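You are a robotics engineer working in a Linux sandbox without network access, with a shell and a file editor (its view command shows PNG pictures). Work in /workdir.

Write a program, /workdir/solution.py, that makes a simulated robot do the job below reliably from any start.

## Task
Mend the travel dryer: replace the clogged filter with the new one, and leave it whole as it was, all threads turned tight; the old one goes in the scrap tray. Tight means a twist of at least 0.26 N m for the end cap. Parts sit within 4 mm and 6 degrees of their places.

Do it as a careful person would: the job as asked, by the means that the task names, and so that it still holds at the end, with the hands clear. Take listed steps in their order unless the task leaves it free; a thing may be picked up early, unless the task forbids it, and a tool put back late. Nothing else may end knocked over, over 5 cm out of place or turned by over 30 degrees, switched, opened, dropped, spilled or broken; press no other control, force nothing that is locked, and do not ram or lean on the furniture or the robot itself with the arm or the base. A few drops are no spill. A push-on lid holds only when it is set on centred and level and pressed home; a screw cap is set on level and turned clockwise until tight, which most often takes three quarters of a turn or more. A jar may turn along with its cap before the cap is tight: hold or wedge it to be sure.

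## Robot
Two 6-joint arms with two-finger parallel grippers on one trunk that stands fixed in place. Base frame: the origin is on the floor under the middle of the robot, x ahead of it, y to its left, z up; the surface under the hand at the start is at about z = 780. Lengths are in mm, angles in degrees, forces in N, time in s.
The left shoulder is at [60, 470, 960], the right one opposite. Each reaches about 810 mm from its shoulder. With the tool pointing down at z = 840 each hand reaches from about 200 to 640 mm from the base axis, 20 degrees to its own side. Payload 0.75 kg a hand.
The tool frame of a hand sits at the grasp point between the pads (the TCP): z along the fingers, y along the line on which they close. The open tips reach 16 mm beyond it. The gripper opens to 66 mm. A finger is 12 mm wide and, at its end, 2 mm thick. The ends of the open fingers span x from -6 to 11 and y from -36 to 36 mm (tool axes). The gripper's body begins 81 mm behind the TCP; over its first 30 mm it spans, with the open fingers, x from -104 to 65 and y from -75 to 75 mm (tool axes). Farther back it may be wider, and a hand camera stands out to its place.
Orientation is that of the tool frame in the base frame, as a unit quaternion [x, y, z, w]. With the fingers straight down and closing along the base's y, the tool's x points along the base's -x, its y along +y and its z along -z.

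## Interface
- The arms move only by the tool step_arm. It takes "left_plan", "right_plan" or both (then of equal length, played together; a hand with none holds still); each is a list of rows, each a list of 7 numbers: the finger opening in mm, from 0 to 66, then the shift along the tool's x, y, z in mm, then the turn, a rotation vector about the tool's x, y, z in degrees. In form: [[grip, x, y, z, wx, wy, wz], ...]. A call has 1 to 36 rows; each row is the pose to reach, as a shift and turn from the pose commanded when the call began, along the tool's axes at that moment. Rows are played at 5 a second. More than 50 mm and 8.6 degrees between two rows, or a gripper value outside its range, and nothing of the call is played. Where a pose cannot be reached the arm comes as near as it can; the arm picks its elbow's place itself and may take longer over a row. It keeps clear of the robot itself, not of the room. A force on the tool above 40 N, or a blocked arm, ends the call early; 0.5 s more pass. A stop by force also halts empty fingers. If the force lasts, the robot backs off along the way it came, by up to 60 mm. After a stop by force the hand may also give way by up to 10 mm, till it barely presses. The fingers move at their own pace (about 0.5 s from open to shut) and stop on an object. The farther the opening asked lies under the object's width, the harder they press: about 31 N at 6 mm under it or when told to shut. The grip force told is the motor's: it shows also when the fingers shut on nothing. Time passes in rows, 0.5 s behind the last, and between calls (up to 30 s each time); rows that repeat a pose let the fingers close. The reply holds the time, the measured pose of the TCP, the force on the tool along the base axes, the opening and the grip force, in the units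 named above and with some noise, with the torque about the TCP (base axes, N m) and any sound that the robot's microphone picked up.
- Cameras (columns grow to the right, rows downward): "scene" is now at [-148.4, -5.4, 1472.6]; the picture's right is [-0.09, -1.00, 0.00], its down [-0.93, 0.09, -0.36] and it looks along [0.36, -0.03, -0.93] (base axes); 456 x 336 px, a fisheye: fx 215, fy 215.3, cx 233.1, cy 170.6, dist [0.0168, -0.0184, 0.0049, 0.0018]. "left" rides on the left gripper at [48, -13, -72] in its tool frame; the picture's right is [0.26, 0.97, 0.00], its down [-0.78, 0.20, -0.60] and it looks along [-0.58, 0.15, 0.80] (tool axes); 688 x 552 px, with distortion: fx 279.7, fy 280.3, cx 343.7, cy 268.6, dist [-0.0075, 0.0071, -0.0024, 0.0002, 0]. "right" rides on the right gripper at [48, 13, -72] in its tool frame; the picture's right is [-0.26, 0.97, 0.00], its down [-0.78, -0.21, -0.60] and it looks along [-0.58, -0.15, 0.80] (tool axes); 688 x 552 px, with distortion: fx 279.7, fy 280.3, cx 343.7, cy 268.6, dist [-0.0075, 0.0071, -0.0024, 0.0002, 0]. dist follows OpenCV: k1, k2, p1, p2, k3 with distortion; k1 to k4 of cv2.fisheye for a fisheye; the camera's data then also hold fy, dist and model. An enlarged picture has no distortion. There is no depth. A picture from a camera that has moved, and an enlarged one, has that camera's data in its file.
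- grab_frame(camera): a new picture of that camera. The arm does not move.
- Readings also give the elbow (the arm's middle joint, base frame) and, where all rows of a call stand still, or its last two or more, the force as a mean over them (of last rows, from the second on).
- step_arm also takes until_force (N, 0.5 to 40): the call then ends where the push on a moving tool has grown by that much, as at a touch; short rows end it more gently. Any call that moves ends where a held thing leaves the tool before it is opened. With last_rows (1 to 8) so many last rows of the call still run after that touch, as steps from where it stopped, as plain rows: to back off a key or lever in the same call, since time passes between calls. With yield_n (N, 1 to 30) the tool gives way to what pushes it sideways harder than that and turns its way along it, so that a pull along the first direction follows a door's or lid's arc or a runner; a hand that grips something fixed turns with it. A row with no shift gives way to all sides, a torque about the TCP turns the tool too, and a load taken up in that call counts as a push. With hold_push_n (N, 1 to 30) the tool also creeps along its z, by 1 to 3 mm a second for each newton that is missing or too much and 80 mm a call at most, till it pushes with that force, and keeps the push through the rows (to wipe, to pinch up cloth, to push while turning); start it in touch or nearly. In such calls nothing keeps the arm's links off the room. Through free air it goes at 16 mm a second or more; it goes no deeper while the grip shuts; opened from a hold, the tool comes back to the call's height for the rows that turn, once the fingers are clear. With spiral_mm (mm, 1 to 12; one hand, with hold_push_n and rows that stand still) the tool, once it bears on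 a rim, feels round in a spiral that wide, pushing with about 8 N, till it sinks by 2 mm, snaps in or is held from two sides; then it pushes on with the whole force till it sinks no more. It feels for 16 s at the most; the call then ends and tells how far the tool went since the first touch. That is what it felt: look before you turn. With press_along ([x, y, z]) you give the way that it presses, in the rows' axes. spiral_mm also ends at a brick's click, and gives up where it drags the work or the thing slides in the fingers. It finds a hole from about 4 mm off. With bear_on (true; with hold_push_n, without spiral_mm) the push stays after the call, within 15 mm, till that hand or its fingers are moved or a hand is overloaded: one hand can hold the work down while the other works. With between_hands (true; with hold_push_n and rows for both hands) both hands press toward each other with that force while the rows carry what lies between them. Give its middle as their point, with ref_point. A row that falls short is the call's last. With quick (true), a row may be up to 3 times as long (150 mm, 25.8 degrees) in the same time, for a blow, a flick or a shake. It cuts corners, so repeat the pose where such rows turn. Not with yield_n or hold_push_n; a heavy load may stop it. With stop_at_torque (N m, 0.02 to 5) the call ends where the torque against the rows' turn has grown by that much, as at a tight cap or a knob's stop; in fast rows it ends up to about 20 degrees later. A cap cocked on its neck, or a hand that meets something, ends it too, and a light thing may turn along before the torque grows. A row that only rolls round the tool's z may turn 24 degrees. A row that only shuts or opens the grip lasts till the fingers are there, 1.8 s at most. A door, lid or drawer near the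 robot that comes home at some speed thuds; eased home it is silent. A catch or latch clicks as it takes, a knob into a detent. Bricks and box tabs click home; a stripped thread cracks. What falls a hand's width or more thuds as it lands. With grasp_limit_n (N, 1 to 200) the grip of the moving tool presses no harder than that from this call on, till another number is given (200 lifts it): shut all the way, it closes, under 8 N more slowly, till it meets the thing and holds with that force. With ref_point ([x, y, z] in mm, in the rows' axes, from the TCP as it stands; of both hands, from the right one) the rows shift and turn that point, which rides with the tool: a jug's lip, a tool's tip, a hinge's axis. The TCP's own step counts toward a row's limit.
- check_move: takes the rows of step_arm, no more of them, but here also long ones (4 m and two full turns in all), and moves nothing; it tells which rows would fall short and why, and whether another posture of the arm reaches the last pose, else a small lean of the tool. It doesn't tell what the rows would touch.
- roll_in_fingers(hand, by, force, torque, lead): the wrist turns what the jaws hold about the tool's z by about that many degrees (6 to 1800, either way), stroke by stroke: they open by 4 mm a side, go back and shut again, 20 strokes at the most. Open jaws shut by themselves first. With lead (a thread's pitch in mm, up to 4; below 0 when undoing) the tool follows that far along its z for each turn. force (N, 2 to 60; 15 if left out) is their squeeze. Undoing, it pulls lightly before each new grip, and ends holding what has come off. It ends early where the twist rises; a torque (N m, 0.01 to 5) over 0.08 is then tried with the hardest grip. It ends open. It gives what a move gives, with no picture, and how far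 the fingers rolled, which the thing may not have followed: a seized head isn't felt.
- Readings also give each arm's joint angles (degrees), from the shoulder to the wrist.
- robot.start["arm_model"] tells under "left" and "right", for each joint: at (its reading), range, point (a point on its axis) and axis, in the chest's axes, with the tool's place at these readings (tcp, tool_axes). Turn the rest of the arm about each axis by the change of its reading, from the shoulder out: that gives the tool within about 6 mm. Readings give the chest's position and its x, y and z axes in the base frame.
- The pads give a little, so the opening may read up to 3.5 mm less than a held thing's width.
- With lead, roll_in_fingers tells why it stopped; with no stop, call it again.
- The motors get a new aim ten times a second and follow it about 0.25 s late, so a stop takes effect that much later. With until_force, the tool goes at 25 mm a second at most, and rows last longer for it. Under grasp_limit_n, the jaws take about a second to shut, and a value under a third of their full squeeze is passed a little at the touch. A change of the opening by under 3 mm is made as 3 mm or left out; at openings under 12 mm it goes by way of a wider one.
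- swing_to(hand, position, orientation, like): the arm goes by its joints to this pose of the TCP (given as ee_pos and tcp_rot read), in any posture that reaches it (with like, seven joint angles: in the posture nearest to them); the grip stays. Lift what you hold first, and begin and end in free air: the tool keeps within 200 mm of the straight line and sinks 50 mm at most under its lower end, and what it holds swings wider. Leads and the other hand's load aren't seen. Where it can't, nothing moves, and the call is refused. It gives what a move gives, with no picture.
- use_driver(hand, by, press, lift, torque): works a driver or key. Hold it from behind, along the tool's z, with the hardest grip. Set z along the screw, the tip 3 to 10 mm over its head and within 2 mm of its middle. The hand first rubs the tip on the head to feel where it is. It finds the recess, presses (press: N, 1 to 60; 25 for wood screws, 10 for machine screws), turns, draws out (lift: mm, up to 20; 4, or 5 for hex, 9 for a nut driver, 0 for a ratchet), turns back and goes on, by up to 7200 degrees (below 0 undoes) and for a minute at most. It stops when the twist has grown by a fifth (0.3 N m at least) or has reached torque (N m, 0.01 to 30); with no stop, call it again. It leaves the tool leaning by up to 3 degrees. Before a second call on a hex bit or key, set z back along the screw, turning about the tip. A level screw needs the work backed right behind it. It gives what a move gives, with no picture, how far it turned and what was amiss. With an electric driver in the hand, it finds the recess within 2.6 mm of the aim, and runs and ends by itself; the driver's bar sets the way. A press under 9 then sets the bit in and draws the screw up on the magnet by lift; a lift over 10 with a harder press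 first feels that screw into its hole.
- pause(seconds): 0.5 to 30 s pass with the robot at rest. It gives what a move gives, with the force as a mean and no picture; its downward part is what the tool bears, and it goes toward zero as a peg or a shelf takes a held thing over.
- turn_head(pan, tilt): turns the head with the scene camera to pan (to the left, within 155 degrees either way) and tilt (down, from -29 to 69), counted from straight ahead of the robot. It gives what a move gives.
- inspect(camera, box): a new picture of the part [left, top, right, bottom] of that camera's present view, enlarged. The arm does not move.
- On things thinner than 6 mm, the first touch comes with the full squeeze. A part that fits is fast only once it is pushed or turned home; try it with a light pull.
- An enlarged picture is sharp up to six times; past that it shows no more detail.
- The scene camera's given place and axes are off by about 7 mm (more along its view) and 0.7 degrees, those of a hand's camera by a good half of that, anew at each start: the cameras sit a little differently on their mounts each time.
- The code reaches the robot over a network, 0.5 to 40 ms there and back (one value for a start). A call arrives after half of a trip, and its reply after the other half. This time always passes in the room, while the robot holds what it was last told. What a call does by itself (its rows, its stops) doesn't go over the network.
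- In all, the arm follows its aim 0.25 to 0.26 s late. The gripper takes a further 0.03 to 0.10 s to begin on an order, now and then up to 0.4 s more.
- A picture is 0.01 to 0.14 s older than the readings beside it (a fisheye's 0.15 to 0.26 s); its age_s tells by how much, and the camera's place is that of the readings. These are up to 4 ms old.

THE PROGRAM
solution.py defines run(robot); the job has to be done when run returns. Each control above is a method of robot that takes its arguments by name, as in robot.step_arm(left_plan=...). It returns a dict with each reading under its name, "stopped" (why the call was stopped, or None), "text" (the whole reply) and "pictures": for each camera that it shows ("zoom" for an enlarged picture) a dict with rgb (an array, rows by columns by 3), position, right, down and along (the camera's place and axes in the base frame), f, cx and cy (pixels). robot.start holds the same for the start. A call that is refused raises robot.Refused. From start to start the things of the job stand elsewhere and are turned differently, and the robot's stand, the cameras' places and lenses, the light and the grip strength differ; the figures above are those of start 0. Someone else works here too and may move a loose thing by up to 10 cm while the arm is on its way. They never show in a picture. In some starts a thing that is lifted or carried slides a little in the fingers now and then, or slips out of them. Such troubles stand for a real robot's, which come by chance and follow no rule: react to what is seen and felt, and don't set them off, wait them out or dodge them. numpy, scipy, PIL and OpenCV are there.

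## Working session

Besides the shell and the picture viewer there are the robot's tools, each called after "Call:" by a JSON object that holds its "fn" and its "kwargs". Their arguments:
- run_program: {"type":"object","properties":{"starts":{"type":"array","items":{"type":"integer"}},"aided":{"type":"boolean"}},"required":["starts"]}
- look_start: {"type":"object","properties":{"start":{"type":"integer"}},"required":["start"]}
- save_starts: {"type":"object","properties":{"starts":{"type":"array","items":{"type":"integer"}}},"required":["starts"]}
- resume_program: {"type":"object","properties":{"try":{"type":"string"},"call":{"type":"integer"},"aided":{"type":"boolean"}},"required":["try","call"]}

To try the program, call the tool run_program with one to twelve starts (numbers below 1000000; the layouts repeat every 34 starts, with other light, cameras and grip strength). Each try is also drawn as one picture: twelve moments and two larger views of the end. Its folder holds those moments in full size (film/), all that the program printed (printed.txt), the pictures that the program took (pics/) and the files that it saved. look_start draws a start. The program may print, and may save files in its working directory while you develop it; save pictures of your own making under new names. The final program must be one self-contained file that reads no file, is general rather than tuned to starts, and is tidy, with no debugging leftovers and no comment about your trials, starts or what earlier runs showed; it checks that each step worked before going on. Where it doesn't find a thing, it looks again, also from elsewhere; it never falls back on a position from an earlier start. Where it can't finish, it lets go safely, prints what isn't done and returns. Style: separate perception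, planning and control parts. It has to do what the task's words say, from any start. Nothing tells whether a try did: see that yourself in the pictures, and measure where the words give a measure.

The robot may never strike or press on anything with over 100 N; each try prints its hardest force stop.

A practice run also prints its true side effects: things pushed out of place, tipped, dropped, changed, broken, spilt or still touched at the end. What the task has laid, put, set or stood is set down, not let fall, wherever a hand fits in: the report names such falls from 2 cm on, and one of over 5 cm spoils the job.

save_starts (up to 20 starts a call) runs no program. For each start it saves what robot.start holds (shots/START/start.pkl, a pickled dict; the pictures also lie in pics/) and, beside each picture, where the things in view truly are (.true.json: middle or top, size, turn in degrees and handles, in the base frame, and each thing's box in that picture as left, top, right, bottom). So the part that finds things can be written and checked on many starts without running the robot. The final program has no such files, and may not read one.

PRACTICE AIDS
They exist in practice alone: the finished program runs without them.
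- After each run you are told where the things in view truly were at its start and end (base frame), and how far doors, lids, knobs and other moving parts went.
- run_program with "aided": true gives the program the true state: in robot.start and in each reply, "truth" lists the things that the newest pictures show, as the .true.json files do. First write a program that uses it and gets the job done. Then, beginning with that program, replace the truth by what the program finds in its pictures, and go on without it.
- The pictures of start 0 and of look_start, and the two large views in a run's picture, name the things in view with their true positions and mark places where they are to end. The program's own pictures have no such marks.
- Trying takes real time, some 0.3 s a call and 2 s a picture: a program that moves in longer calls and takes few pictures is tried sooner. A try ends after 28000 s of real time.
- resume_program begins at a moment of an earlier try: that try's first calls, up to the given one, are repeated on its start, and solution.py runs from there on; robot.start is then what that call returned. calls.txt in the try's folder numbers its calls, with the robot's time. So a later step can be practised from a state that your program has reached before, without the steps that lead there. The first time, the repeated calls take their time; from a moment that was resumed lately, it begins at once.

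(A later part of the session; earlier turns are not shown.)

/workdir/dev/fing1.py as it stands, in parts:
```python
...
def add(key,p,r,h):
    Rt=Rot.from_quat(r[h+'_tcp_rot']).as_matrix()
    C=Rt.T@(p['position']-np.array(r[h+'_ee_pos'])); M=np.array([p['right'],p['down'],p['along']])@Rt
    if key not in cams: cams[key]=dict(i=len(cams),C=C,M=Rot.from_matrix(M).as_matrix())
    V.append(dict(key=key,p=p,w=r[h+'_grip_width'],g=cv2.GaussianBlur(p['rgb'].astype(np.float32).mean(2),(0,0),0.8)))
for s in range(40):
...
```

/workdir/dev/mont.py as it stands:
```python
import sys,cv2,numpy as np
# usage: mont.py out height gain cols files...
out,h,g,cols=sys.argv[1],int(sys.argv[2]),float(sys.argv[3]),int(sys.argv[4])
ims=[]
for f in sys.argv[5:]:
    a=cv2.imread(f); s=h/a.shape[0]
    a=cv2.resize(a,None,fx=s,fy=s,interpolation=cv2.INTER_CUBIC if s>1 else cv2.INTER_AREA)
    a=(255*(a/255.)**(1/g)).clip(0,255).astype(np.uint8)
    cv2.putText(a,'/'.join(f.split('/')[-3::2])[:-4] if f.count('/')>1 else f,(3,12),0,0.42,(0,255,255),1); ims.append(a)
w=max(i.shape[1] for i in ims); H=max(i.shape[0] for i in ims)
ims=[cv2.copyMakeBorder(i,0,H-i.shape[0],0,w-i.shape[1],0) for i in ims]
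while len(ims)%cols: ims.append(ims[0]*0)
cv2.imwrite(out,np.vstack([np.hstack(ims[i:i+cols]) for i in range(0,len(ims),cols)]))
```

```bash
cd /workdir
cat > dev/p_head.py <<'E'
import cv2
import numpy as np
from scipy.spatial.transform import Rotation

UP = np.array([0.0, 0.0, 1.0])


def unit(v):
    return np.asarray(v, float) / np.linalg.norm(v)


def turn(vector):
    """Rotation matrix of a rotation vector in degrees."""
    return Rotation.from_rotvec(np.asarray(vector, float), degrees=True).as_matrix()


def turn_vector(matrix):
    return Rotation.from_matrix(matrix).as_rotvec(degrees=True)


def swing(a, b):
    """Rotation vector (degrees) of the shortest turn from direction a to direction b."""
    normal = np.cross(a, b)
    sine = np.linalg.norm(normal)
    return normal * np.degrees(np.arctan2(sine, np.dot(a, b))) / max(sine, 1e-12)


def angle_between(a, b):
    return float(np.linalg.norm(swing(a, b)))


def frame_about(axis):
    """Rotation matrix whose third column is the axis."""
    x = unit(np.cross(np.eye(3)[np.argmin(np.abs(axis))], axis))
    return np.column_stack([x, np.cross(axis, x), axis])

E
cat > dev/p_view.py <<'E'

class View:
    """A picture with its camera model, placed in the base frame or in a tool frame."""

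    def __init__(self, picture, position=None, axes=None):
        self.rgb = np.asarray(picture["rgb"], np.float32)
        self.position = np.array(picture["position"] if position is None else position, float)
        self.axes = picture_axes(picture) if axes is None else axes
        self.focal = np.array([picture["f"], picture.get("fy", picture["f"])], float)
        self.centre = np.array([picture["cx"], picture["cy"]], float)
        self.dist = picture.get("dist")
        self.fisheye = picture.get("model") == "fisheye"
        self.size = np.array(self.rgb.shape[1::-1])
        smooth = cv2.GaussianBlur(self.rgb, (0, 0), 0.8)
        self.grey = smooth.mean(axis=2)
        self.red = smooth[..., 0] - smooth[..., 1]

    def project(self, points):
        local = (np.asarray(points, float) - self.position) @ self.axes.T
        xy, depth = local[..., :2], local[..., 2:]
        radius = np.maximum(np.linalg.norm(xy, axis=-1, keepdims=True), 1e-9)
        if self.fisheye:
            theta = np.arctan2(radius, depth)
            xy = xy / radius * theta * np.polyval([*self.dist[::-1], 1], theta ** 2)
        else:
            xy = xy / np.maximum(depth, 1.0)
            if self.dist is not None:
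                k1, k2, p1, p2 = self.dist[:4]
                x, y = xy[..., :1], xy[..., 1:]
                r2 = np.minimum(x * x + y * y, 4.0)
                xy = xy * (1 + k1 * r2 + k2 * r2 * r2) + np.concatenate(
                    [2 * p1 * x * y + p2 * (r2 + 2 * x * x), p1 * (r2 + 2 * y * y) + 2 * p2 * x * y], -1)
        return self.centre + self.focal * xy

    def rays(self, pixels):
        """Unit directions through pixels."""
        xy = ((np.asarray(pixels, float) - self.centre) / self.focal).reshape(-1, 1, 2)
        if self.dist is not None:
            undistort = cv2.fisheye.undistortPoints if self.fisheye else cv2.undistortPoints
            xy = undistort(xy, np.eye(3), np.asarray(self.dist, float))
        rays = np.column_stack([xy.reshape(-1, 2), np.ones(len(xy))]) @ self.axes
        return (rays / np.linalg.norm(rays, axis=1, keepdims=True)).reshape(np.shape(pixels)[:-1] + (3,))

    def contains(self, pixels, margin=3):
        return np.all((pixels > margin) & (pixels < self.size - 1 - margin), axis=-1)

    def normals(self, points, tangents, outwards):
        """Pixels of edge points, and the edges' unit normals there, pointing to the outward side."""
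        pixels = self.project(points)
        along = self.project(points + 0.05 * tangents) - pixels
        normals = np.column_stack([-along[:, 1], along[:, 0]])
        normals /= np.maximum(np.linalg.norm(normals, axis=1, keepdims=True), 1e-9)
        side = np.sum(normals * (self.project(points + 0.05 * outwards) - pixels), axis=1)
        return pixels, normals * np.where(side < 0, -1.0, 1.0)[:, None]

    def jacobian(self, points, normals, pivot):
        """How far the points move along the normals (pixels) per mm of shift and per degree about the pivot."""
        pixels = self.project(points)
        shift = np.column_stack([np.sum((self.project(points + step) - pixels) * normals, axis=1) * 100
                                 for step in np.eye(3) * 0.01])
        return np.hstack([shift, np.cross(points - pivot, shift) * np.pi / 180])


def picture_axes(picture):
    return Rotation.from_matrix([picture["right"], picture["down"], picture["along"]]).as_matrix()


def sample(image, pixels):
    """Bilinear values of an image at an array of pixels."""
    grid = np.asarray(pixels, np.float32).reshape(len(pixels), -1, 2)
    values = cv2.remap(image, grid, None, cv2.INTER_LINEAR, borderMode=cv2.BORDER_REPLICATE)
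    return values.reshape(np.shape(pixels)[:-1] + image.shape[2:])


# What changes across an edge, seen from inside outward.
ANY, DARK_INSIDE, LIGHT_INSIDE, RED_INSIDE, RED_OUTSIDE = range(5)


def edge_response(cue, grey_step, red_step):
    return np.choose(cue, [np.hypot(grey_step, 0.7 * red_step), grey_step, -grey_step, -red_step, red_step])


def find_edges(view, pixels, normals, cues, reach):
    """Offset along each normal to the best matching edge within reach, and that edge's contrast."""
    offsets = np.arange(-reach - 2.0, reach + 2.01, 0.5)
    tangents = np.column_stack([-normals[:, 1], normals[:, 0]])
    grid = (pixels[:, None, None] + offsets[None, :, None, None] * normals[:, None, None]
            + np.array([-2.0, -1.0, 0.0, 1.0, 2.0])[None, None, :, None] * tangents[:, None, None])
    grey, red = (sample(image, grid).mean(axis=2) for image in (view.grey, view.red))
    response = edge_response(cues[:, None], grey[:, 4:] - grey[:, :-4], red[:, 4:] - red[:, :-4])
    offsets, level = offsets[2:-2], grey[:, 2:-2] + 25
    middle = response[:, 1:-1]
    peak = (middle >= response[:, :-2]) & (middle > response[:, 2:])
    merit = np.sqrt(np.clip(middle / level[:, 1:-1], 0, 0.4)) * np.exp(-0.5 * (offsets[1:-1] / reach) ** 2) * peak
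    rows, best = np.arange(len(pixels)), merit.argmax(axis=1) + 1
    before, at, after = (response[rows, best + k] for k in (-1, 0, 1))
    fraction = np.clip(0.5 * (after - before) / np.maximum(2 * at - before - after, 1e-6), -0.5, 0.5)
    contrast = np.where(merit.max(axis=1) > 0, at / level[rows, best], 0.0)
    return offsets[best] + 0.5 * fraction, contrast


def robust_step(jacobian, offsets, weights, scale, prior_weight, prior_pull):
    """Gauss-Newton step that discounts offsets beyond the scale, with a diagonal prior."""
    step = np.zeros(jacobian.shape[1])
    for _ in range(4):
        w = weights / (1 + ((offsets - jacobian @ step) / scale) ** 2) ** 2 / max(scale, 1.0) ** 2
        step = np.linalg.solve(jacobian.T @ (jacobian * w[:, None]) + np.diag(prior_weight),
                               jacobian.T @ (w * offsets) + prior_weight * prior_pull)
    return step

E
cat > dev/p_finger.py <<'E'

# Outline of the finger on the tool's +y side, with y counted from its pad: start, end, outward direction.
FINGER_EDGES = [((8.89, 3.17, 14.92), (16.64, 19.02, -22.74), (1, 0, 0)),
                ((9.62, -0.06, 15.92), (-0.91, -0.06, 15.96), (0, -1, 0.3)),
                ((-0.91, -0.06, 15.96), (-22.23, 5.88, -42.74), (-1, -1, 0))]
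FINGER_HULL = np.array([[11, -0.5, 17], [-2, -0.5, 17], [11, 4, 17], [-2, 4, 17],
                        [21, 0, -40], [21, 32, -40], [-24, 4, -45], [-24, 25, -45]], float)
TIP_REACH = 16.0


def finger_points(local, opening, side):
    return (np.asarray(local, float) + [0, opening / 2, 0]) * [1, side, 1]


def finger_outline(opening):
    points, tangents, outwards = [], [], []
    for side in (-1, 1):
        for (start, end, outward), fractions in zip(FINGER_EDGES, (
                np.linspace(0.04, 0.9, 24), np.linspace(0.2, 0.85, 10), np.linspace(0.04, 0.9, 24))):
            start, end = finger_points(start, opening, side), finger_points(end, opening, side)
            points.append(start + np.outer(fractions, end - start))
            tangents.append(np.tile(unit(end - start), (len(fractions), 1)))
            outwards.append(np.tile(np.multiply(outward, [1, side, 1]), (len(fractions), 1)))
    return np.vstack(points), np.vstack(tangents), np.vstack(outwards)


def calibrate_mount(view, opening):
    """Move a tool-frame view till the open fingers' outline fits. Returns the share of it that was matched."""
    points, tangents, outwards = finger_outline(opening)
    given_position, given_axes = view.position.copy(), view.axes.copy()
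    normals = view.normals(points, tangents, outwards)[1]
    shade = cv2.GaussianBlur(np.log(view.grey + 10), (0, 0), view.focal[0] / 140)
    across, along = np.arange(-9, 9.1, 1.0), np.arange(-14, 14.1, 3.5)
    shifts = np.stack(np.meshgrid(across, across, along), -1).reshape(-1, 3) @ view.axes
    pixels = view.project(points[None] - shifts[:, None])
    gap = normals * view.focal[0] / 95
    contrast = np.clip(sample(shade, pixels + gap) - sample(shade, pixels - gap), -0.3, 0.6)
    view.position = given_position + shifts[np.argmax((contrast * view.contains(pixels)).sum(axis=1))]
    cues = np.full(len(points), DARK_INSIDE)
    for reach in (10, 8, 6, 4, 3, 2, 2):
        pixels, normals = view.normals(points, tangents, outwards)
        offsets, contrast = find_edges(view, pixels, normals, cues, reach)
        seen = view.contains(pixels) & (contrast > 0.08)
        pull = np.r_[given_position - view.position, turn_vector(given_axes.T @ view.axes)]
        step = robust_step(-view.jacobian(points, normals, view.position), offsets, seen * 1.0, reach / 3,
                           np.array([0.02, 0.02, 0.02, 1.5, 1.5, 1.5]), pull)
        view.position = view.position + step[:3]
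        view.axes = view.axes @ turn(step[3:]).T
    return float(np.mean((seen & (np.abs(offsets) < 1.0))[view.contains(pixels)]))


def hidden_by_fingers(view, points, opening):
    pixels = view.project(points)
    hidden = np.zeros(len(points), bool)
    for side in (-1, 1):
        hull = cv2.convexHull(view.project(finger_points(FINGER_HULL, opening, side)).astype(np.float32))
        for i in np.flatnonzero(side * points[:, 1] > opening / 2 - 1.0):
            hidden[i] |= cv2.pointPolygonTest(hull, tuple(map(float, pixels[i])), True) > -4
    return hidden

E
cat > dev/p_round.py <<'E'

class Shape:
    """A body of revolution about z.

    rims: circles (radius, z, cue); walls: conical outlines (r0, z0, r1, z1, cue);
    solids: tubes (inner radius, outer radius, z0, z1) that hide what lies behind them.
    """

    def __init__(self, rims=(), walls=(), solids=()):
        self.rims, self.walls, self.solids = list(rims), list(walls), list(solids)

    def raised(self, dz):
        return Shape([(r, z + dz, cue) for r, z, cue in self.rims],
                     [(r0, z0 + dz, r1, z1 + dz, cue) for r0, z0, r1, z1, cue in self.walls],
                     [(inner, outer, z0 + dz, z1 + dz) for inner, outer, z0, z1 in self.solids])

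    def __add__(self, other):
        return Shape(self.rims + other.rims, self.walls + other.walls, self.solids + other.solids)

    def hides(self, points, eye):
        """Which lines of sight from the eye to the points (own frame) cross a solid."""
        sight = eye - points
        rise = np.where(np.abs(sight[:, 2]) < 1e-6, 1e-6, sight[:, 2])
        nearest = -np.sum(points[:, :2] * sight[:, :2], axis=1) / np.maximum(np.sum(sight[:, :2] ** 2, axis=1), 1e-9)
        hidden = np.zeros(len(points), bool)
        for inner, outer, z0, z1 in self.solids:
            ends = np.clip([(z0 + 0.05 - points[:, 2]) / rise, (z1 - 0.05 - points[:, 2]) / rise], 0, 1)
            first, last = ends.min(axis=0), ends.max(axis=0)
            at_first, at_last, least = (np.linalg.norm(points[:, :2] + t[:, None] * sight[:, :2], axis=1)
                                        for t in (first, last, np.clip(nearest, first, last)))
            hidden |= (last > first) & (least < outer - 0.05) & (np.maximum(at_first, at_last) > inner + 0.05)
        return hidden

    def outline(self, eye):
        """Edge points seen from the eye (own frame), with tangents, outward directions, cues and edge numbers."""
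        bearing, distance = np.arctan2(eye[1], eye[0]), max(np.hypot(eye[0], eye[1]), 1e-6)
        pieces = []
        for radius, z, cue in self.rims:
            phi = bearing + np.linspace(0, 2 * np.pi, int(radius * 2.5) + 12, endpoint=False)
            radial = np.column_stack([np.cos(phi), np.sin(phi), 0 * phi])
            pieces.append((radial * radius + UP * z, np.cross(UP, radial), radial, cue))
        for r0, z0, r1, z1, cue in self.walls:
            t = np.tile(np.linspace(0.15, 0.85, int(abs(z1 - z0) / 2.5) + 1), 2)
            radius, z, slope = r0 + t * (r1 - r0), z0 + t * (z1 - z0), (r1 - r0) / (z1 - z0)
            cosine = (radius + slope * (eye[2] - z)) / distance
            phi = bearing + np.arccos(np.clip(cosine, -1, 1)) * np.repeat([-1, 1], len(t) // 2)
            radial = np.column_stack([np.cos(phi), np.sin(phi), 0 * phi])
            keep = np.abs(cosine) < 0.95
            pieces.append(((radial * radius[:, None] + np.outer(z, UP))[keep], (radial * slope + UP)[keep],
                           radial[keep], cue))
        points, tangents, outwards = (np.vstack([piece[k] for piece in pieces]) for k in range(3))
        numbers = np.concatenate([np.full(len(piece[0]), i) for i, piece in enumerate(pieces)])
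        cues = np.array([piece[3] for piece in pieces])[numbers]
        seen = ~self.hides(points, eye)
        return points[seen], tangents[seen], outwards[seen], cues[seen], numbers[seen]


class Placed:
    """A shape at a place: its origin, its axis, and how well a picture bore it out (0 to 1)."""

    def __init__(self, shape, origin, axis, quality=0.0):
        self.shape, self.origin, self.axis = shape, np.array(origin, float), unit(axis)
        self.quality = quality

    def at(self, height):
        return self.origin + height * self.axis

    def hides(self, points, eye):
        frame = frame_about(self.axis)
        return self.shape.hides((points - self.origin) @ frame, (eye - self.origin) @ frame)

    def edges(self, view, blocked):
        frame = frame_about(self.axis)
        points, tangents, outwards, cues, numbers = self.shape.outline((view.position - self.origin) @ frame)
        points = points @ frame.T + self.origin
        pixels, normals = view.normals(points, tangents @ frame.T, outwards @ frame.T)
        keep = view.contains(pixels) & ~blocked(points)
        return points[keep], pixels[keep], normals[keep], cues[keep], numbers[keep]


def nothing_blocks(points):
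    return np.zeros(len(points), bool)


def refine(view, start, prior, shift_sigma, tilt_sigma, blocked, reaches=(9, 7, 5, 4, 3, 2, 2)):
    """Pull a placed shape onto the picture's edges."""
    fit = Placed(start.shape, start.origin, start.axis)
    stiffness = np.r_[np.full(3, 1 / shift_sigma ** 2), np.full(3, 1 / tilt_sigma ** 2)]
    for reach in reaches:
        points, pixels, normals, cues, _ = fit.edges(view, blocked)
        if len(points) < 20:
            fit.quality = 0.0
            return fit
        offsets, contrast = find_edges(view, pixels, normals, cues, reach)
        weights = np.clip((contrast - 0.02) / 0.06, 0, 1)
        fit.quality = float(np.mean(weights * np.exp(-0.5 * (offsets / 0.9) ** 2)))
        pull = np.r_[prior.origin - fit.origin, swing(fit.axis, prior.axis)]
        step = robust_step(view.jacobian(points, normals, fit.origin), offsets, weights, reach / 2, stiffness, pull)
        fit.origin, fit.axis = fit.origin + step[:3], turn(step[3:]) @ fit.axis
    return fit


def likely_places(view, guess, radius, depth, blocked, count):
    """The placings within radius (sideways) and depth (along the view) whose outline meets most edges."""
    sight = guess.origin - view.position
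    distance = np.linalg.norm(sight)
    shrink = max(1.0, 0.8 * view.focal[0] / distance)
    span = int(radius * view.focal[0] / distance / shrink) + 1
    grey, red = (cv2.GaussianBlur(cv2.resize(image, None, fx=1 / shrink, fy=1 / shrink, interpolation=cv2.INTER_AREA),
                                  (0, 0), 0.7) for image in (view.grey, view.red))
    slopes = [[np.pad(cv2.Sobel(image, cv2.CV_32F, *order) / 4 / (grey + 25), span + 1) for order in ((1, 0), (0, 1))]
              for image in (grey, red)]
    found = []
    for further in np.linspace(-depth, depth, 2 * int(depth / distance / 0.045) + 3):
        trial = Placed(guess.shape, guess.origin + sight / distance * further, guess.axis)
        _, pixels, normals, cues, _ = trial.edges(view, blocked)
        score = np.zeros((2 * span + 1, 2 * span + 1), np.float32)
        for (u, v), (nx, ny), cue in zip(np.round((pixels + 0.5) / shrink + 0.5).astype(int), normals, cues):
            window = np.s_[v:v + 2 * span + 1, u:u + 2 * span + 1]
            (gx, gy), (rx, ry) = ([slope[window] for slope in pair] for pair in slopes)
            across = edge_response(cue, gx * nx + gy * ny, rx * nx + ry * ny)
            score += np.clip(across - 0.5 * np.abs(gx * ny - gy * nx), -0.03, 0.12)
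        score = cv2.GaussianBlur(score, (0, 0), 0.7) / max(len(pixels), 30)
        peaks = np.argwhere(score == cv2.dilate(score, np.ones((7, 7))))
        for v, u in peaks[np.argsort(-score[tuple(peaks.T)])[:count]]:
            ray = view.rays(view.project(trial.origin) + (np.array([u, v]) - span) * shrink)
            found.append((score[v, u], Placed(guess.shape, view.position + ray * (distance + further), guess.axis)))
    return [placed for _, placed in sorted(found, key=lambda item: -item[0])[:count]]


def locate(view, guess, radius, depth, tilt_sigma, blocked=nothing_blocks, count=5):
    """Best fit of a shape near a guess."""
    starts = [guess] + likely_places(view, guess, radius, depth, blocked, count)
    fits = [refine(view, start, guess, max(radius, depth), tilt_sigma, blocked) for start in starts]
    best = max(fits, key=lambda fit: fit.quality)
    return refine(view, best, guess, max(radius, depth), tilt_sigma, blocked, (4, 3, 2, 2, 2))

E
cat > dev/tl.py <<'E'
"""dev helpers: load perception modules, logs, overlays"""
import pickle,glob,sys,time
for f in ('p_head','p_view','p_finger','p_round','p_shapes'):
    exec(open(f'/workdir/dev/{f}.py').read())
np.set_printoptions(precision=2,suppress=True,linewidth=170)
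def toolpose(r,h): return np.array(r[h+'_ee_pos']),Rotation.from_quat(r[h+'_tcp_rot']).as_matrix()
def toolview(pic,r,h,mount=None):
    p,R=toolpose(r,h); ax=picture_axes(pic)@R
    if mount is None: return View(pic,R.T@(pic['position']-p),ax)
    return View(pic,mount[0],ax@mount[1])
def mount_of(pic,r,h):
    v=toolview(pic,r,h);a=v.axes.copy();p=v.position.copy();q=calibrate_mount(v,r[h+'_grip_width'])
    return (v.position,a.T@v.axes),q,v.position-p
def overlay(v,fits,blocked=nothing_blocks,s=1.0,g=1.5,txt=''):
    im=(255*(v.rgb[...,::-1]/255)**(1/g)).astype(np.uint8); im=cv2.resize(im,None,fx=s,fy=s,interpolation=cv2.INTER_CUBIC if s>1 else cv2.INTER_AREA)
    for k,f in enumerate(fits):
        P,u,n,c,_=f.edges(v,blocked[k] if isinstance(blocked,list) else blocked)
        if not len(P): continue
        o,ct=find_edges(v,u,n,c,2)
        for x,oo,cc in zip(u,o,ct):
            cv2.circle(im,tuple(np.round(((x+.5)*s-.5)*16).astype(int)),14,(0,255,0) if abs(oo)<1 and cc>.04 else (255,0,255),-1,cv2.LINE_AA,4)
    cv2.putText(im,txt,(3,14),0,.45,(0,255,255),1)
    return im
def mont(ims,cols,out='/tmp/v.png'):
    w=max(i.shape[1] for i in ims); H=max(i.shape[0] for i in ims)
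    ims=[cv2.copyMakeBorder(i,0,H-i.shape[0],0,w-i.shape[1],0) for i in ims]
    while len(ims)%cols: ims.append(ims[0]*0)
    cv2.imwrite(out,np.vstack([np.hstack(ims[i:i+cols]) for i in range(0,len(ims),cols)]))
E
cat > dev/p_shapes.py <<'E'
CAP = Shape(rims=[(27.3, 15.6, ANY), (28.2, 0, DARK_INSIDE)], walls=[(28.3, 0, 28.3, 14, DARK_INSIDE)], solids=[(0, 28.0, 0, 14), (0, 27.3, 14, 15.6)])
COVER = Shape(rims=[(26.5, 0, RED_OUTSIDE)], solids=[(11, 26.5, 0, 24)])
BODY = Shape(solids=[(0, 28, -30, 0)])
WHOLE = BODY + COVER + CAP.raised(24)
E
cat > dev/t1.py <<'E'
exec(open('/workdir/dev/tl.py').read())
ims=[]
for s in (2,1):
    L=pickle.load(open(f'runs/006_start{s}/log.pkl','rb'))
    for e in L[:2]:
        t=time.time();m,q,d=mount_of(e['pic'],e['read'],'left');print(e['tag'],q,m[0],d,turn_vector(m[1]),time.time()-t)
    m=mount_of(L[0]['pic'],L[0]['read'],'left')[0]
    for e in L[8:]:
        v=toolview(e['pic'],e['read'],'left',m);p,R=toolpose(e['read'],'left')
        o=np.array(e['truth']['end cap']['centre']);o[2]=920
        g=Placed(WHOLE,R.T@(o-p),R.T@UP);bl=lambda P:hidden_by_fingers(v,P,66)
        t=time.time();f=locate(v,g,25,20,6,bl)
        E=turn(swing(R@f.axis,UP))
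        print(e['tag'],round(f.quality,2),'tool',f.origin,'err',p+R@f.origin-o,'errE',p+E@R@f.origin-o,'tilt',swing(R@f.axis,UP),'tool tilt',R.T@swing(R@f.axis,UP),round(time.time()-t,2))
        if e['tag']=='capz' and s==2: ims.append(overlay(v,[f],bl,.7))
mont(ims,3)
E
python3 dev/t1.py
```

```text
g66 0.9913793103448276 [ 53.4   -9.81 -71.86] [5.67 2.67 0.12] [ 0.06 -0.02  0.14] 0.08394217491149902
z66 0.989010989010989 [ 53.47  -9.88 -71.93] [5.73 2.6  0.04] [ 0.05 -0.02  0.14] 0.05310511589050293
cap 0.7 tool [-64.66   7.37 110.11] err [ 4.59  7.76 -5.41] errE [ 3.67  4.94 -4.44] tilt [-1.47  0.48  0.  ] tool tilt [ 1.2  -0.98 -0.01] 0.23
capz 0.53 tool [-65.92   8.19 111.01] err [ 5.97  7.15 -6.31] errE [ 3.26  4.03 -5.86] tilt [-1.62  1.4   0.  ] tool tilt [ 2.05 -0.6  -0.01] 0.21
cap 0.67 tool [-24.1    6.92  84.29] err [ 4.28  7.23 -3.38] errE [ 4.43  6.93 -3.29] tilt [-0.21 -0.1   0.  ] tool tilt [ 0.03 -0.23  0.  ] 0.22
capz 0.46 tool [-24.55   7.13  84.6 ] err [ 4.7   6.97 -3.69] errE [ 5.23  7.12 -3.6 ] tilt [ 0.1  -0.36  0.  ] tool tilt [-0.36 -0.11  0.  ] 0.2
cap 0.62 tool [-22.17   4.25  84.23] err [ 3.24  7.18 -2.39] errE [ 4.71  6.63 -2.15] tilt [-0.38 -1.    0.  ] tool tilt [-1.   -0.37  0.  ] 0.22
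capz 0.57 tool [-20.21   3.93  82.38] err [ 2.93  9.15 -0.54] errE [4.9  6.38 0.31] tilt [-1.94 -1.38  0.  ] tool tilt [-1.39 -1.93 -0.  ] 0.21
cap 0.66 tool [-22.3   -2.94  83.47] err [ 3.84  8.3  -1.02] errE [1.73 3.11 0.52] tilt [-3.59  1.46  0.  ] tool tilt [-1.19 -3.69  0.02] 0.22
capz 0.57 tool [-22.    -3.09  82.25] err [3.93 8.61 0.2 ] errE [4.95 5.69 0.56] tilt [-2.04 -0.72  0.  ] tool tilt [-1.86 -1.1   0.  ] 0.21
cap 0.61 tool [-34.53   7.35  84.02] err [ 4.48  7.78 -2.59] errE [ 4.12  8.14 -2.71] tilt [ 0.24  0.25 -0.  ] tool tilt [-0.24  0.25 -0.  ] 0.23
capz 0.47 tool [-35.66   8.02  84.98] err [ 5.6   8.45 -3.55] errE [ 4.68  7.97 -3.97] tilt [-0.32  0.62  0.  ] tool tilt [0.33 0.62 0.  ] 0.21
cap 0.63 tool [ 4.21  7.97 74.26] err [ 4.    7.26 -2.16] errE [ 4.93  7.28 -2.1 ] tilt [ 0.02 -0.72  0.  ] tool tilt [-0.61 -0.38  0.  ] 0.2
capz 0.37 tool [ 3.67  8.39 74.44] err [ 4.65  7.04 -2.34] errE [ 4.35  7.26 -2.34] tilt [ 0.17  0.23 -0.  ] tool tilt [0.1  0.27 0.  ] 0.19
g66 1.0 [ 48.79 -13.71 -75.83] [-0.19 -0.28 -4.11] [ 0.44  0.35 -0.71] 0.07929849624633789
z66 1.0 [ 48.86 -13.78 -75.85] [-0.12 -0.35 -4.14] [ 0.42  0.36 -0.69] 0.053813934326171875
cap 0.67 tool [-76.61   0.71 103.92] err [ 4.77 -5.19 -1.69] errE [-2.34 -5.89 -4.06] tilt [-0.38  3.87  0.  ] tool tilt [3.38 1.92 0.01] 0.23
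capz 0.56 tool [-79.66   1.32 106.14] err [ 7.03 -7.32 -3.92] errE [-2.92 -7.6  -7.63] tilt [-0.15  5.27  0.  ] tool tilt [4.39 2.92 0.01] 0.21
cap 0.65 tool [-36.58  -0.45  83.91] err [ 3.43 -5.8  -2.87] errE [-2.5  -5.68 -4.14] tilt [ 0.08  4.01 -0.  ] tool tilt [3.24 2.37 0.  ] 0.22
capz 0.48 tool [-37.59  -0.4   84.56] err [ 4.05 -6.6  -3.53] errE [-2.11 -5.51 -5.21] tilt [ 0.73  4.13 -0.  ] tool tilt [2.96 2.97 0.  ] 0.21
cap 0.73 tool [-31.9    3.56  87.57] err [ 4.2  -3.9  -3.73] errE [ -2.1  -10.27  -1.13] tilt [-4.24  4.19  0.  ] tool tilt [ 4.16 -4.26 -0.02] 0.23
capz 0.61 tool [-32.02   2.98  86.35] err [ 3.62 -4.   -2.51] errE [-0.21 -5.68 -1.91] tilt [-1.12  2.55  0.  ] tool tilt [ 2.55 -1.13 -0.01] 0.2
cap 0.73 tool [-32.18   6.48  85.37] err [ 4.85 -4.53 -4.01] errE [-4.04 -8.43 -0.48] tilt [-2.66  6.07  0.  ] tool tilt [ 2.95 -5.94  0.01] 0.22
capz 0.48 tool [-35.91   6.98  87.86] err [ 2.84 -7.7  -6.52] errE [ 0.3  -7.34 -6.11] tilt [ 0.24  1.66 -0.  ] tool tilt [ 1.42 -0.88  0.01] 0.2
cap 0.69 tool [-33.78  -6.98  84.74] err [ 3.13 -6.74 -2.72] errE [-2.91 -7.77 -4.79] tilt [-0.69  4.03  0.  ] tool tilt [0.68 4.03 0.01] 0.23
capz 0.54 tool [-34.09  -6.88  84.79] err [ 3.43 -6.65 -2.78] errE [-3.07 -8.03 -4.98] tilt [-0.92  4.33  0.  ] tool tilt [0.91 4.34 0.01] 0.21
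cap 0.66 tool [-4.47 -1.87 76.71] err [ 2.17 -6.3  -1.34] errE [-6.05 -1.84 -1.27] tilt [ 3.33  6.14 -0.  ] tool tilt [ 3.11  6.25 -0.05] 0.2
capz 0.46 tool [-2.52 -2.24 75.98] err [ 0.75 -4.91 -0.63] errE [-3.45 -3.48 -0.59] tilt [ 1.08  3.17 -0.  ] tool tilt [ 1.97  2.7  -0.03] 0.19
```

View /tmp/v.png

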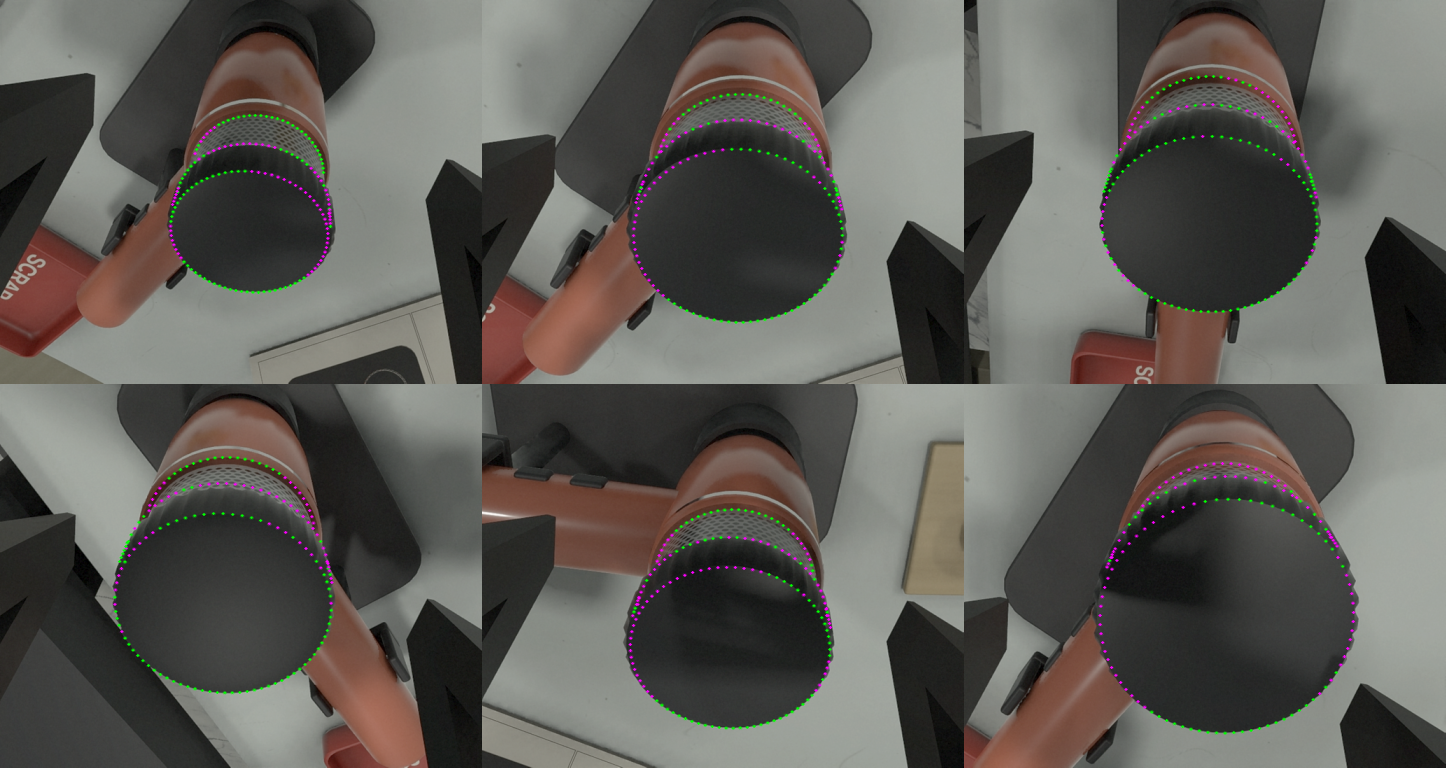

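```bash
cd /workdir; cat > dev/x_base.py <<'E'
import pickle
np.set_printoptions(precision=1, suppress=True, linewidth=200)
LOG = []
def aim(heading, lean=0.0):
    return turn([0, 0, heading]) @ turn([0, -lean, 0]) @ np.diag([-1.0, 1.0, -1.0])
class Bot:
    def __init__(s, robot):
        s.robot = robot; s.last = robot.start; s.truth = {}; s.mount = {}
        s.grip = {h: (66 if robot.start[h + '_grip_force'] < 3 else 0) for h in ('left', 'right')}
        s.note(robot.start)
    def note(s, r):
        if 'left_ee_pos' in r: s.last = r
        for t in r.get('truth', []) or []:
            if 'centre' in t: s.truth[t['name']] = t
        return r
    def call(s, name, **kw): return s.note(getattr(s.robot, name)(**kw))
    def pose(s, h):
        return np.array(s.last[h + '_ee_pos'], float), Rotation.from_quat(s.last[h + '_tcp_rot']).as_matrix()
    def rows(s, h, d, w, grip=None, step=35, ang=7.5, hold=1):
        if grip is not None: s.grip[h] = grip
        d = np.array(d, float); w = np.array(w, float)
        n = int(max(1, np.ceil(np.linalg.norm(d) / step), np.ceil(np.linalg.norm(w) / ang)))
        rows = [[s.grip[h], *(d * k / n), *(w * k / n)] for k in range(1, n + 1)]
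        return [[float(x) for x in r] for r in rows + rows[-1:] * hold]
    def rel(s, h, d=(0, 0, 0), w=(0, 0, 0), grip=None, step=35, ang=7.5, hold=1, **kw):
        return s.call('step_arm', **{h + '_plan': s.rows(h, d, w, grip, step, ang, hold)}, **kw)
    def move(s, h, p, R, n=1, **kw):
        for _ in range(n):
            p0, R0 = s.pose(h)
            r = s.rel(h, R0.T @ (np.array(p) - p0), turn_vector(R0.T @ R), **kw)
        return r
    def show(s, h, tag=''):
        r = s.last; p, R = s.pose(h)
        extra = [l for l in r['text'].split('\n') if not l.startswith(('left_', 'right_', 'chest', 'head', 'time_s', 'left joints', 'right joints'))]
        print(tag, h[0], 't', r['time_s'], p, 'z', np.degrees(R[:2, 2]), 'F', r[h + '_wrist_force'], 'M', r[h + '_moment'], 'w', r[h + '_grip_width'], r[h + '_grip_force'], 'q', [round(x) for x in r[h + '_joint angles']], r['stopped'] or '', *extra)
    def snap(s, cam, tag, box=None):
        r = s.call('grab_frame', camera=cam) if box is None else s.call('inspect', camera=cam, box=[int(x) for x in box])
        pic = r['pictures'][cam if box is None else 'zoom']
        LOG.append(dict(tag=tag, cam=cam, pic=pic, read={k: v for k, v in s.last.items() if k not in ('pictures', 'text')}, truth=dict(s.truth), mount=s.mount.get(cam)))
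        if cam == 'scene': return View(pic)
        p, R = s.pose(cam); ax = picture_axes(pic) @ R
        if cam in s.mount: return View(pic, s.mount[cam][0], ax @ s.mount[cam][1])
        return View(pic, R.T @ (pic['position'] - p), ax)
    def zoom(s, cam, tag, P, k):
        v = s.snap(cam, tag); p, R = s.pose(cam); u = v.project(R.T @ (P - p))
        h = np.array([344, 276]) / k; u = np.clip(u, h, [688, 552] - h)
        return s.snap(cam, tag + 'z', [*(u - h), *(u + h)])
    def calib(s, h):
        s.mount.pop(h, None); v = s.snap(h, 'calib'); a = v.axes.copy(); q = calibrate_mount(v, s.last[h + '_grip_width'])
        s.mount[h] = (v.position, a.T @ v.axes); print('calib', h, q, v.position, turn_vector(s.mount[h][1]).round(3).tolist())
    def see(s, h, shape, origin, tag, radius=20, depth=15):
        v = s.snap(h, tag); p, R = s.pose(h)
        f = locate(v, Placed(shape, R.T @ (origin - p), R.T @ UP), radius, depth, 6, lambda P: hidden_by_fingers(v, P, s.last[h + '_grip_width']))
        print(tag, 'q %.2f' % f.quality, 'tool', f.origin, 'base', p + R @ f.origin, 'tilt', swing(UP, R @ f.axis))
        return Placed(shape, p + R @ f.origin, R @ f.axis, f.quality)
    def tell(s, *names):
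        for n in names:
            t = s.truth.get(n)
            if t: print('   truth', n, t['centre'], 'yaw', t.get('yaw'), 'tilt', t.get('tilt'), t.get('foot_top_z'))
def run(robot):
    b = Bot(robot)
    try: go(b)
    finally: pickle.dump(LOG, open('log.pkl', 'wb'))
E
cat > dev/mkx.sh <<'E'
#!/bin/bash
cd /workdir/dev; cat p_head.py p_view.py p_finger.py p_round.py p_shapes.py x_base.py $1 > ../solution.py
E
chmod +x dev/mkx.sh; cat > dev/x1.py <<'E'
def go(b):
    cap = np.array(b.truth['end cap']['centre']); o = np.r_[cap[:2], 920]
    head = np.degrees(np.arctan2(cap[1] - 470, cap[0] - 60))
    b.move('left', [330, 330, 1050], aim(0)); b.calib('left')
    b.move('right', [330, -230, 1050], aim(0)); b.calib('right')
    R = aim(35, 45); b.move('right', o + [0, 0, 30] - 190 * np.array([np.cos(.61), np.sin(.61), 0]), R, 2); b.show('right')
    b.zoom('right', 'side_whole', o - [0, 0, 45], 2)
    b.zoom('right', 'side_whole', o + [0, 0, 15], 5)
    R = aim(head)
    b.move('left', cap + R[:, 0] * 30 + [0, 0, 50], R, 2)
    f = b.see('left', WHOLE, o, 'cap')
    R = turn(swing(UP, f.axis)) @ R
    b.move('left', f.at(70) + R[:, 0] * 10, R, 2); f = b.see('left', WHOLE, f.origin, 'cap', 8, 8)
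    b.move('left', f.at(60), R, 3); b.show('left'); f = b.see('left', WHOLE, f.origin, 'cap', 8, 8)
    b.move('left', f.at(38), R, 3, step=8); b.show('left'); f = b.see('left', WHOLE, f.origin, 'cap', 8, 8)
    b.zoom('right', 'side_pre', o + [0, 0, 25], 4)
    b.rel('left', grip=0, hold=4, grasp_limit_n=15); b.show('left', 'closed')
    b.zoom('right', 'side_grip', o + [0, 0, 25], 4); b.snap('left', 'grip')
    for k in range(8):
        r = b.call('roll_in_fingers', hand='left', by=-180, force=25, lead=-2); b.show('left', 'roll')
        b.zoom('right', 'side_roll', o + [0, 0, 25], 4); b.tell('end cap', 'cordless travel dryer', 'dryer stand')
        if b.last['left_grip_force'] > 3: break
E
dev/mkx.sh x1.py
```

```text
(no output)
```

Call:
{"fn": "run_program", "kwargs": {"starts": [2], "aided": true}}

```text
start 2: the program ran to its end; ended at 215 s after 54 calls; force stops 0; side effects: none; picture: runs/007_start2/film.png
truly, at the start (base frame, mm): dryer stand middle [321.0, 34.0, 838.0], turned -83.0 degrees; cordless travel dryer middle [323.0, 14.0, 872.0], turned -83.0 degrees; new filter middle [316.0, 223.0, 799.0], turned -76.0 degrees; mesh cover middle [316.0, 73.0, 932.0], turned -83.0 degrees; end cap middle [316.0, 73.0, 952.0], turned -83.0 degrees; scrap tray top [319.0, -218.0, 784.0], turned -89.0 degrees; scrap tray middle [319.0, -218.0, 793.0], turned -89.0 degrees; filter board middle [316.0, 223.0, 784.0], turned -76.0 degrees
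truly, at the end (base frame, mm): dryer stand middle [320.0, 34.0, 838.0], turned -83.0 degrees; cordless travel dryer middle [323.0, 13.0, 872.0], turned -83.0 degrees; new filter middle [316.0, 223.0, 799.0], turned -76.0 degrees; mesh cover middle [314.0, 72.0, 932.0], turned 75.0 degrees; end cap middle [311.0, 80.0, 957.0], turned -131.0 degrees; filter board middle [316.0, 223.0, 784.0], turned -76.0 degrees; scrap tray middle [319.0, -218.0, 793.0], turned -89.0 degrees; dryer leaflet middle [669.0, 24.0, 913.0], turned -105.0 degrees; hairbrush middle [574.0, 340.0, 796.0], turned 1.0 degrees
rdless travel dryer [323.0, 13.0, 872.0] yaw -82.0 tilt 0 [792.0, 952.0]
   truth dryer stand [320.0, 34.0, 838.0] yaw -83.0 tilt 0 [780.0, 896.0]
roll l t 94.5 [318.2  80.5 952.8] z [0.2 1.2] F [1.3, -0.9, 1.4] M [0.1, 0.03, -0.01] w 66.0 0.0 q [57, 24, 0, 77, -1, 80, -4]  fingers rolled: -180.0 strokes: 3
   truth end cap [316.0, 73.0, 955.0] yaw 93.0 tilt 0 [947.0, 962.0]
   truth cordless travel dryer [323.0, 13.0, 872.0] yaw -83.0 tilt 0 [792.0, 952.0]
   truth dryer stand [320.0, 34.0, 838.0] yaw -83.0 tilt 0 [780.0, 896.0]
roll l t 117.1 [317.4  79.5 951. ] z [0.2 1.2] F [0.0, 1.4, -0.7] M [-0.11, -0.07, -0.02] w 65.5 0.0 q [57, 24, 0, 77, -1, 80, -5]  fingers rolled: -180.0 strokes: 3
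   truth end cap [316.0, 73.0, 956.0] yaw -89.0 tilt 0 [948.0, 963.0]
   truth cordless travel dryer [323.0, 13.0, 872.0] yaw -83.0 tilt 0 [792.0, 952.0]
   truth dryer stand [320.0, 34.0, 838.0] yaw -83.0 tilt 0 [780.0, 896.0]
roll l t 140.2 [317.1  80.3 949.1] z [0.  1.2] F [0.5, -2.5, 0.8] M [0.13, 0.02, -0.01] w 65.8 0.1 q [57, 24, 0, 78, -1, 79, -6]  fingers rolled: -180.0 strokes: 3
   truth end cap [315.0, 73.0, 957.0] yaw 89.0 tilt 0 [949.0, 964.0]
   truth cordless travel dryer [323.0, 13.0, 872.0] yaw -83.0 tilt 0 [792.0, 952.0]
   truth dryer stand [320.0, 34.0, 838.0] yaw -83.0 tilt 0 [780.0, 896.0]
roll l t 168.9 [316.2  81.7 945.4] z [0.2 1.9] F [-1.2, 0.2, -0.2] M [0.09, 0.05, 0.02] w 66.0 0.0 q [57, 24, 0, 78, -1, 79, -7]  fingers rolled: -180.0 strokes: 3
   truth end cap [316.0, 74.0, 958.0] yaw -94.0 tilt 0 [950.0, 965.0]
   truth cordless travel dryer [323.0, 14.0, 872.0] yaw -83.0 tilt 0 [792.0, 952.0]
   truth dryer stand [320.0, 34.0, 838.0] yaw -83.0 tilt 0 [780.0, 896.0]
roll l t 191.6 [317.2  81.8 949.1] z [-0.1  2.1] F [0.5, -0.4, 0.4] M [0.12, 0.07, -0.04] w 65.5 0.2 q [57, 24, 0, 77, -1, 80, -8]  fingers rolled: -180.0 strokes: 3
   truth end cap [316.0, 73.0, 958.0] yaw 83.0 tilt 0 [950.0, 965.0]
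   truth cordless travel dryer [323.0, 13.0, 872.0] yaw -82.0 tilt 0 [792.0, 952.0]
   truth dryer stand [320.0, 34.0, 838.0] yaw -83.0 tilt 0 [780.0, 896.0]
roll l t 214.7 [317.9  79.8 952.5] z [0.  1.9] F [0.4, -2.7, 0.0] M [0.14, 0.01, -0.01] w 66.0 0.1 q [57, 24, 0, 76, -1, 81, -9]  fingers rolled: -180.0 strokes: 3
   truth end cap [311.0, 80.0, 957.0] yaw -131.0 tilt 16 [940.0, 974.0]
   truth cordless travel dryer [323.0, 13.0, 872.0] yaw -83.0 tilt 0 [792.0, 952.0]
   truth dryer stand [320.0, 34.0, 838.0] yaw -83.0 tilt 0 [780.0, 896.0]
```

```bash
cd /workdir; head -24 runs/007_start2/printed.txt | cut -c1-250; python3 dev/mont.py /tmp/v.png 330 1.5 4 $(ls runs/007_start2/pics/*zoom.png) $(ls runs/007_start2/pics/*left.png | tail -1)
```

```text
calib left 0.9482758620689655 [ 53.4  -9.8 -71.9] [0.025, -0.028, 0.076]
calib right 0.9913793103448276 [ 51.1  10.7 -71.2] [-0.153, 0.184, -0.271]
 r t 7.0 [160.  -40.2 946.8] z [33.5 22.9] F [0.2, -3.8, 0.2] M [-0.08, -0.12, -0.06] w 66.0 0.0 q [93, 7, 0, 115, -57, 46, 94] 
cap q 0.69 tool [-25.6   8.   86.2] base [320.6  80.1 916.4] tilt [ 0.7 -0.4  0. ]
cap q 0.64 tool [-9.3  0.3 69.1] base [320.2  80.  917.3] tilt [ 0.6 -0.5  0. ]
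 l t 15.4 [320.2  78.6 976.5] z [0.4 0.4] F [1.2, -2.5, 1.6] M [0.1, 0.01, 0.01] w 66.0 0.1 q [57, 23, 0, 74, -1, 83, -1] 
cap q 0.61 tool [ 1.1 -0.  58.6] base [320.  80. 918.] tilt [ 0.5  0.  -0. ]
 l t 18.8 [319.2  80.1 953.5] z [0.2 0.9] F [-2.4, 2.0, 0.1] M [-0.1, -0.07, -0.01] w 66.0 0.1 q [57, 24, 0, 77, -1, 80, 0] 
cap q 0.58 tool [ 0.4 -0.3 34.3] base [318.9  80.8 919.2] tilt [ 1.9  1.5 -0. ]
closed l t 21.2 [318.9  79.9 953.4] z [0.4 1. ] F [-1.3, 1.4, 2.3] M [-0.19, 0.06, 0.0] w 55.5 13.4 q [57, 24, 0, 77, -1, 80, 0] 
roll l t 49.2 [317.9  79.8 955.3] z [0.1 1.3] F [-0.9, 0.3, -0.9] M [-0.14, -0.06, -0.03] w 66.0 0.1 q [57, 24, 0, 76, -1, 81, -1]  fingers rolled: -180.0 strokes: 3
   truth end cap [316.0, 73.0, 953.0] yaw 96.0 tilt 0 [945.0, 960.0]
   truth cordless travel dryer [323.0, 13.0, 872.0] yaw -83.0 tilt 0 [792.0, 952.0]
   truth dryer stand [321.0, 34.0, 838.0] yaw -83.0 tilt 0 [780.0, 896.0]
roll l t 72.1 [318.2  80.2 954.8] z [0.1 1.3] F [-0.1, 2.0, -0.5] M [-0.09, -0.08, 0.01] w 66.0 0.0 q [57, 24, 0, 77, -1, 80, -2]  fingers rolled: -180.0 strokes: 3
   truth end cap [315.0, 73.0, 954.0] yaw -86.0 tilt 0 [946.0, 961.0]
   truth cordless travel dryer [323.0, 13.0, 872.0] yaw -82.0 tilt 0 [792.0, 952.0]
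   truth dryer stand [320.0, 34.0, 838.0] yaw -83.0 tilt 0 [780.0, 896.0]
roll l t 94.5 [318.2  80.5 952.8] z [0.2 1.2] F [1.3, -0.9, 1.4] M [0.1, 0.03, -0.01] w 66.0 0.0 q [57, 24, 0, 77, -1, 80, -4]  fingers rolled: -180.0 strokes: 3
   truth end cap [316.0, 73.0, 955.0] yaw 93.0 tilt 0 [947.0, 962.0]
   truth cordless travel dryer [323.0, 13.0, 872.0] yaw -83.0 tilt 0 [792.0, 952.0]
   truth dryer stand [320.0, 34.0, 838.0] yaw -83.0 tilt 0 [780.0, 896.0]
roll l t 117.1 [317.4  79.5 951. ] z [0.2 1.2] F [0.0, 1.4, -0.7] M [-0.11, -0.07, -0.02] w 65.5 0.0 q [57, 24, 0, 77, -1, 80, -5]  fingers rolled: -180.0 strokes: 3
   truth end cap [316.0, 73.0, 956.0] yaw -89.0 tilt 0 [948.0, 963.0]
```

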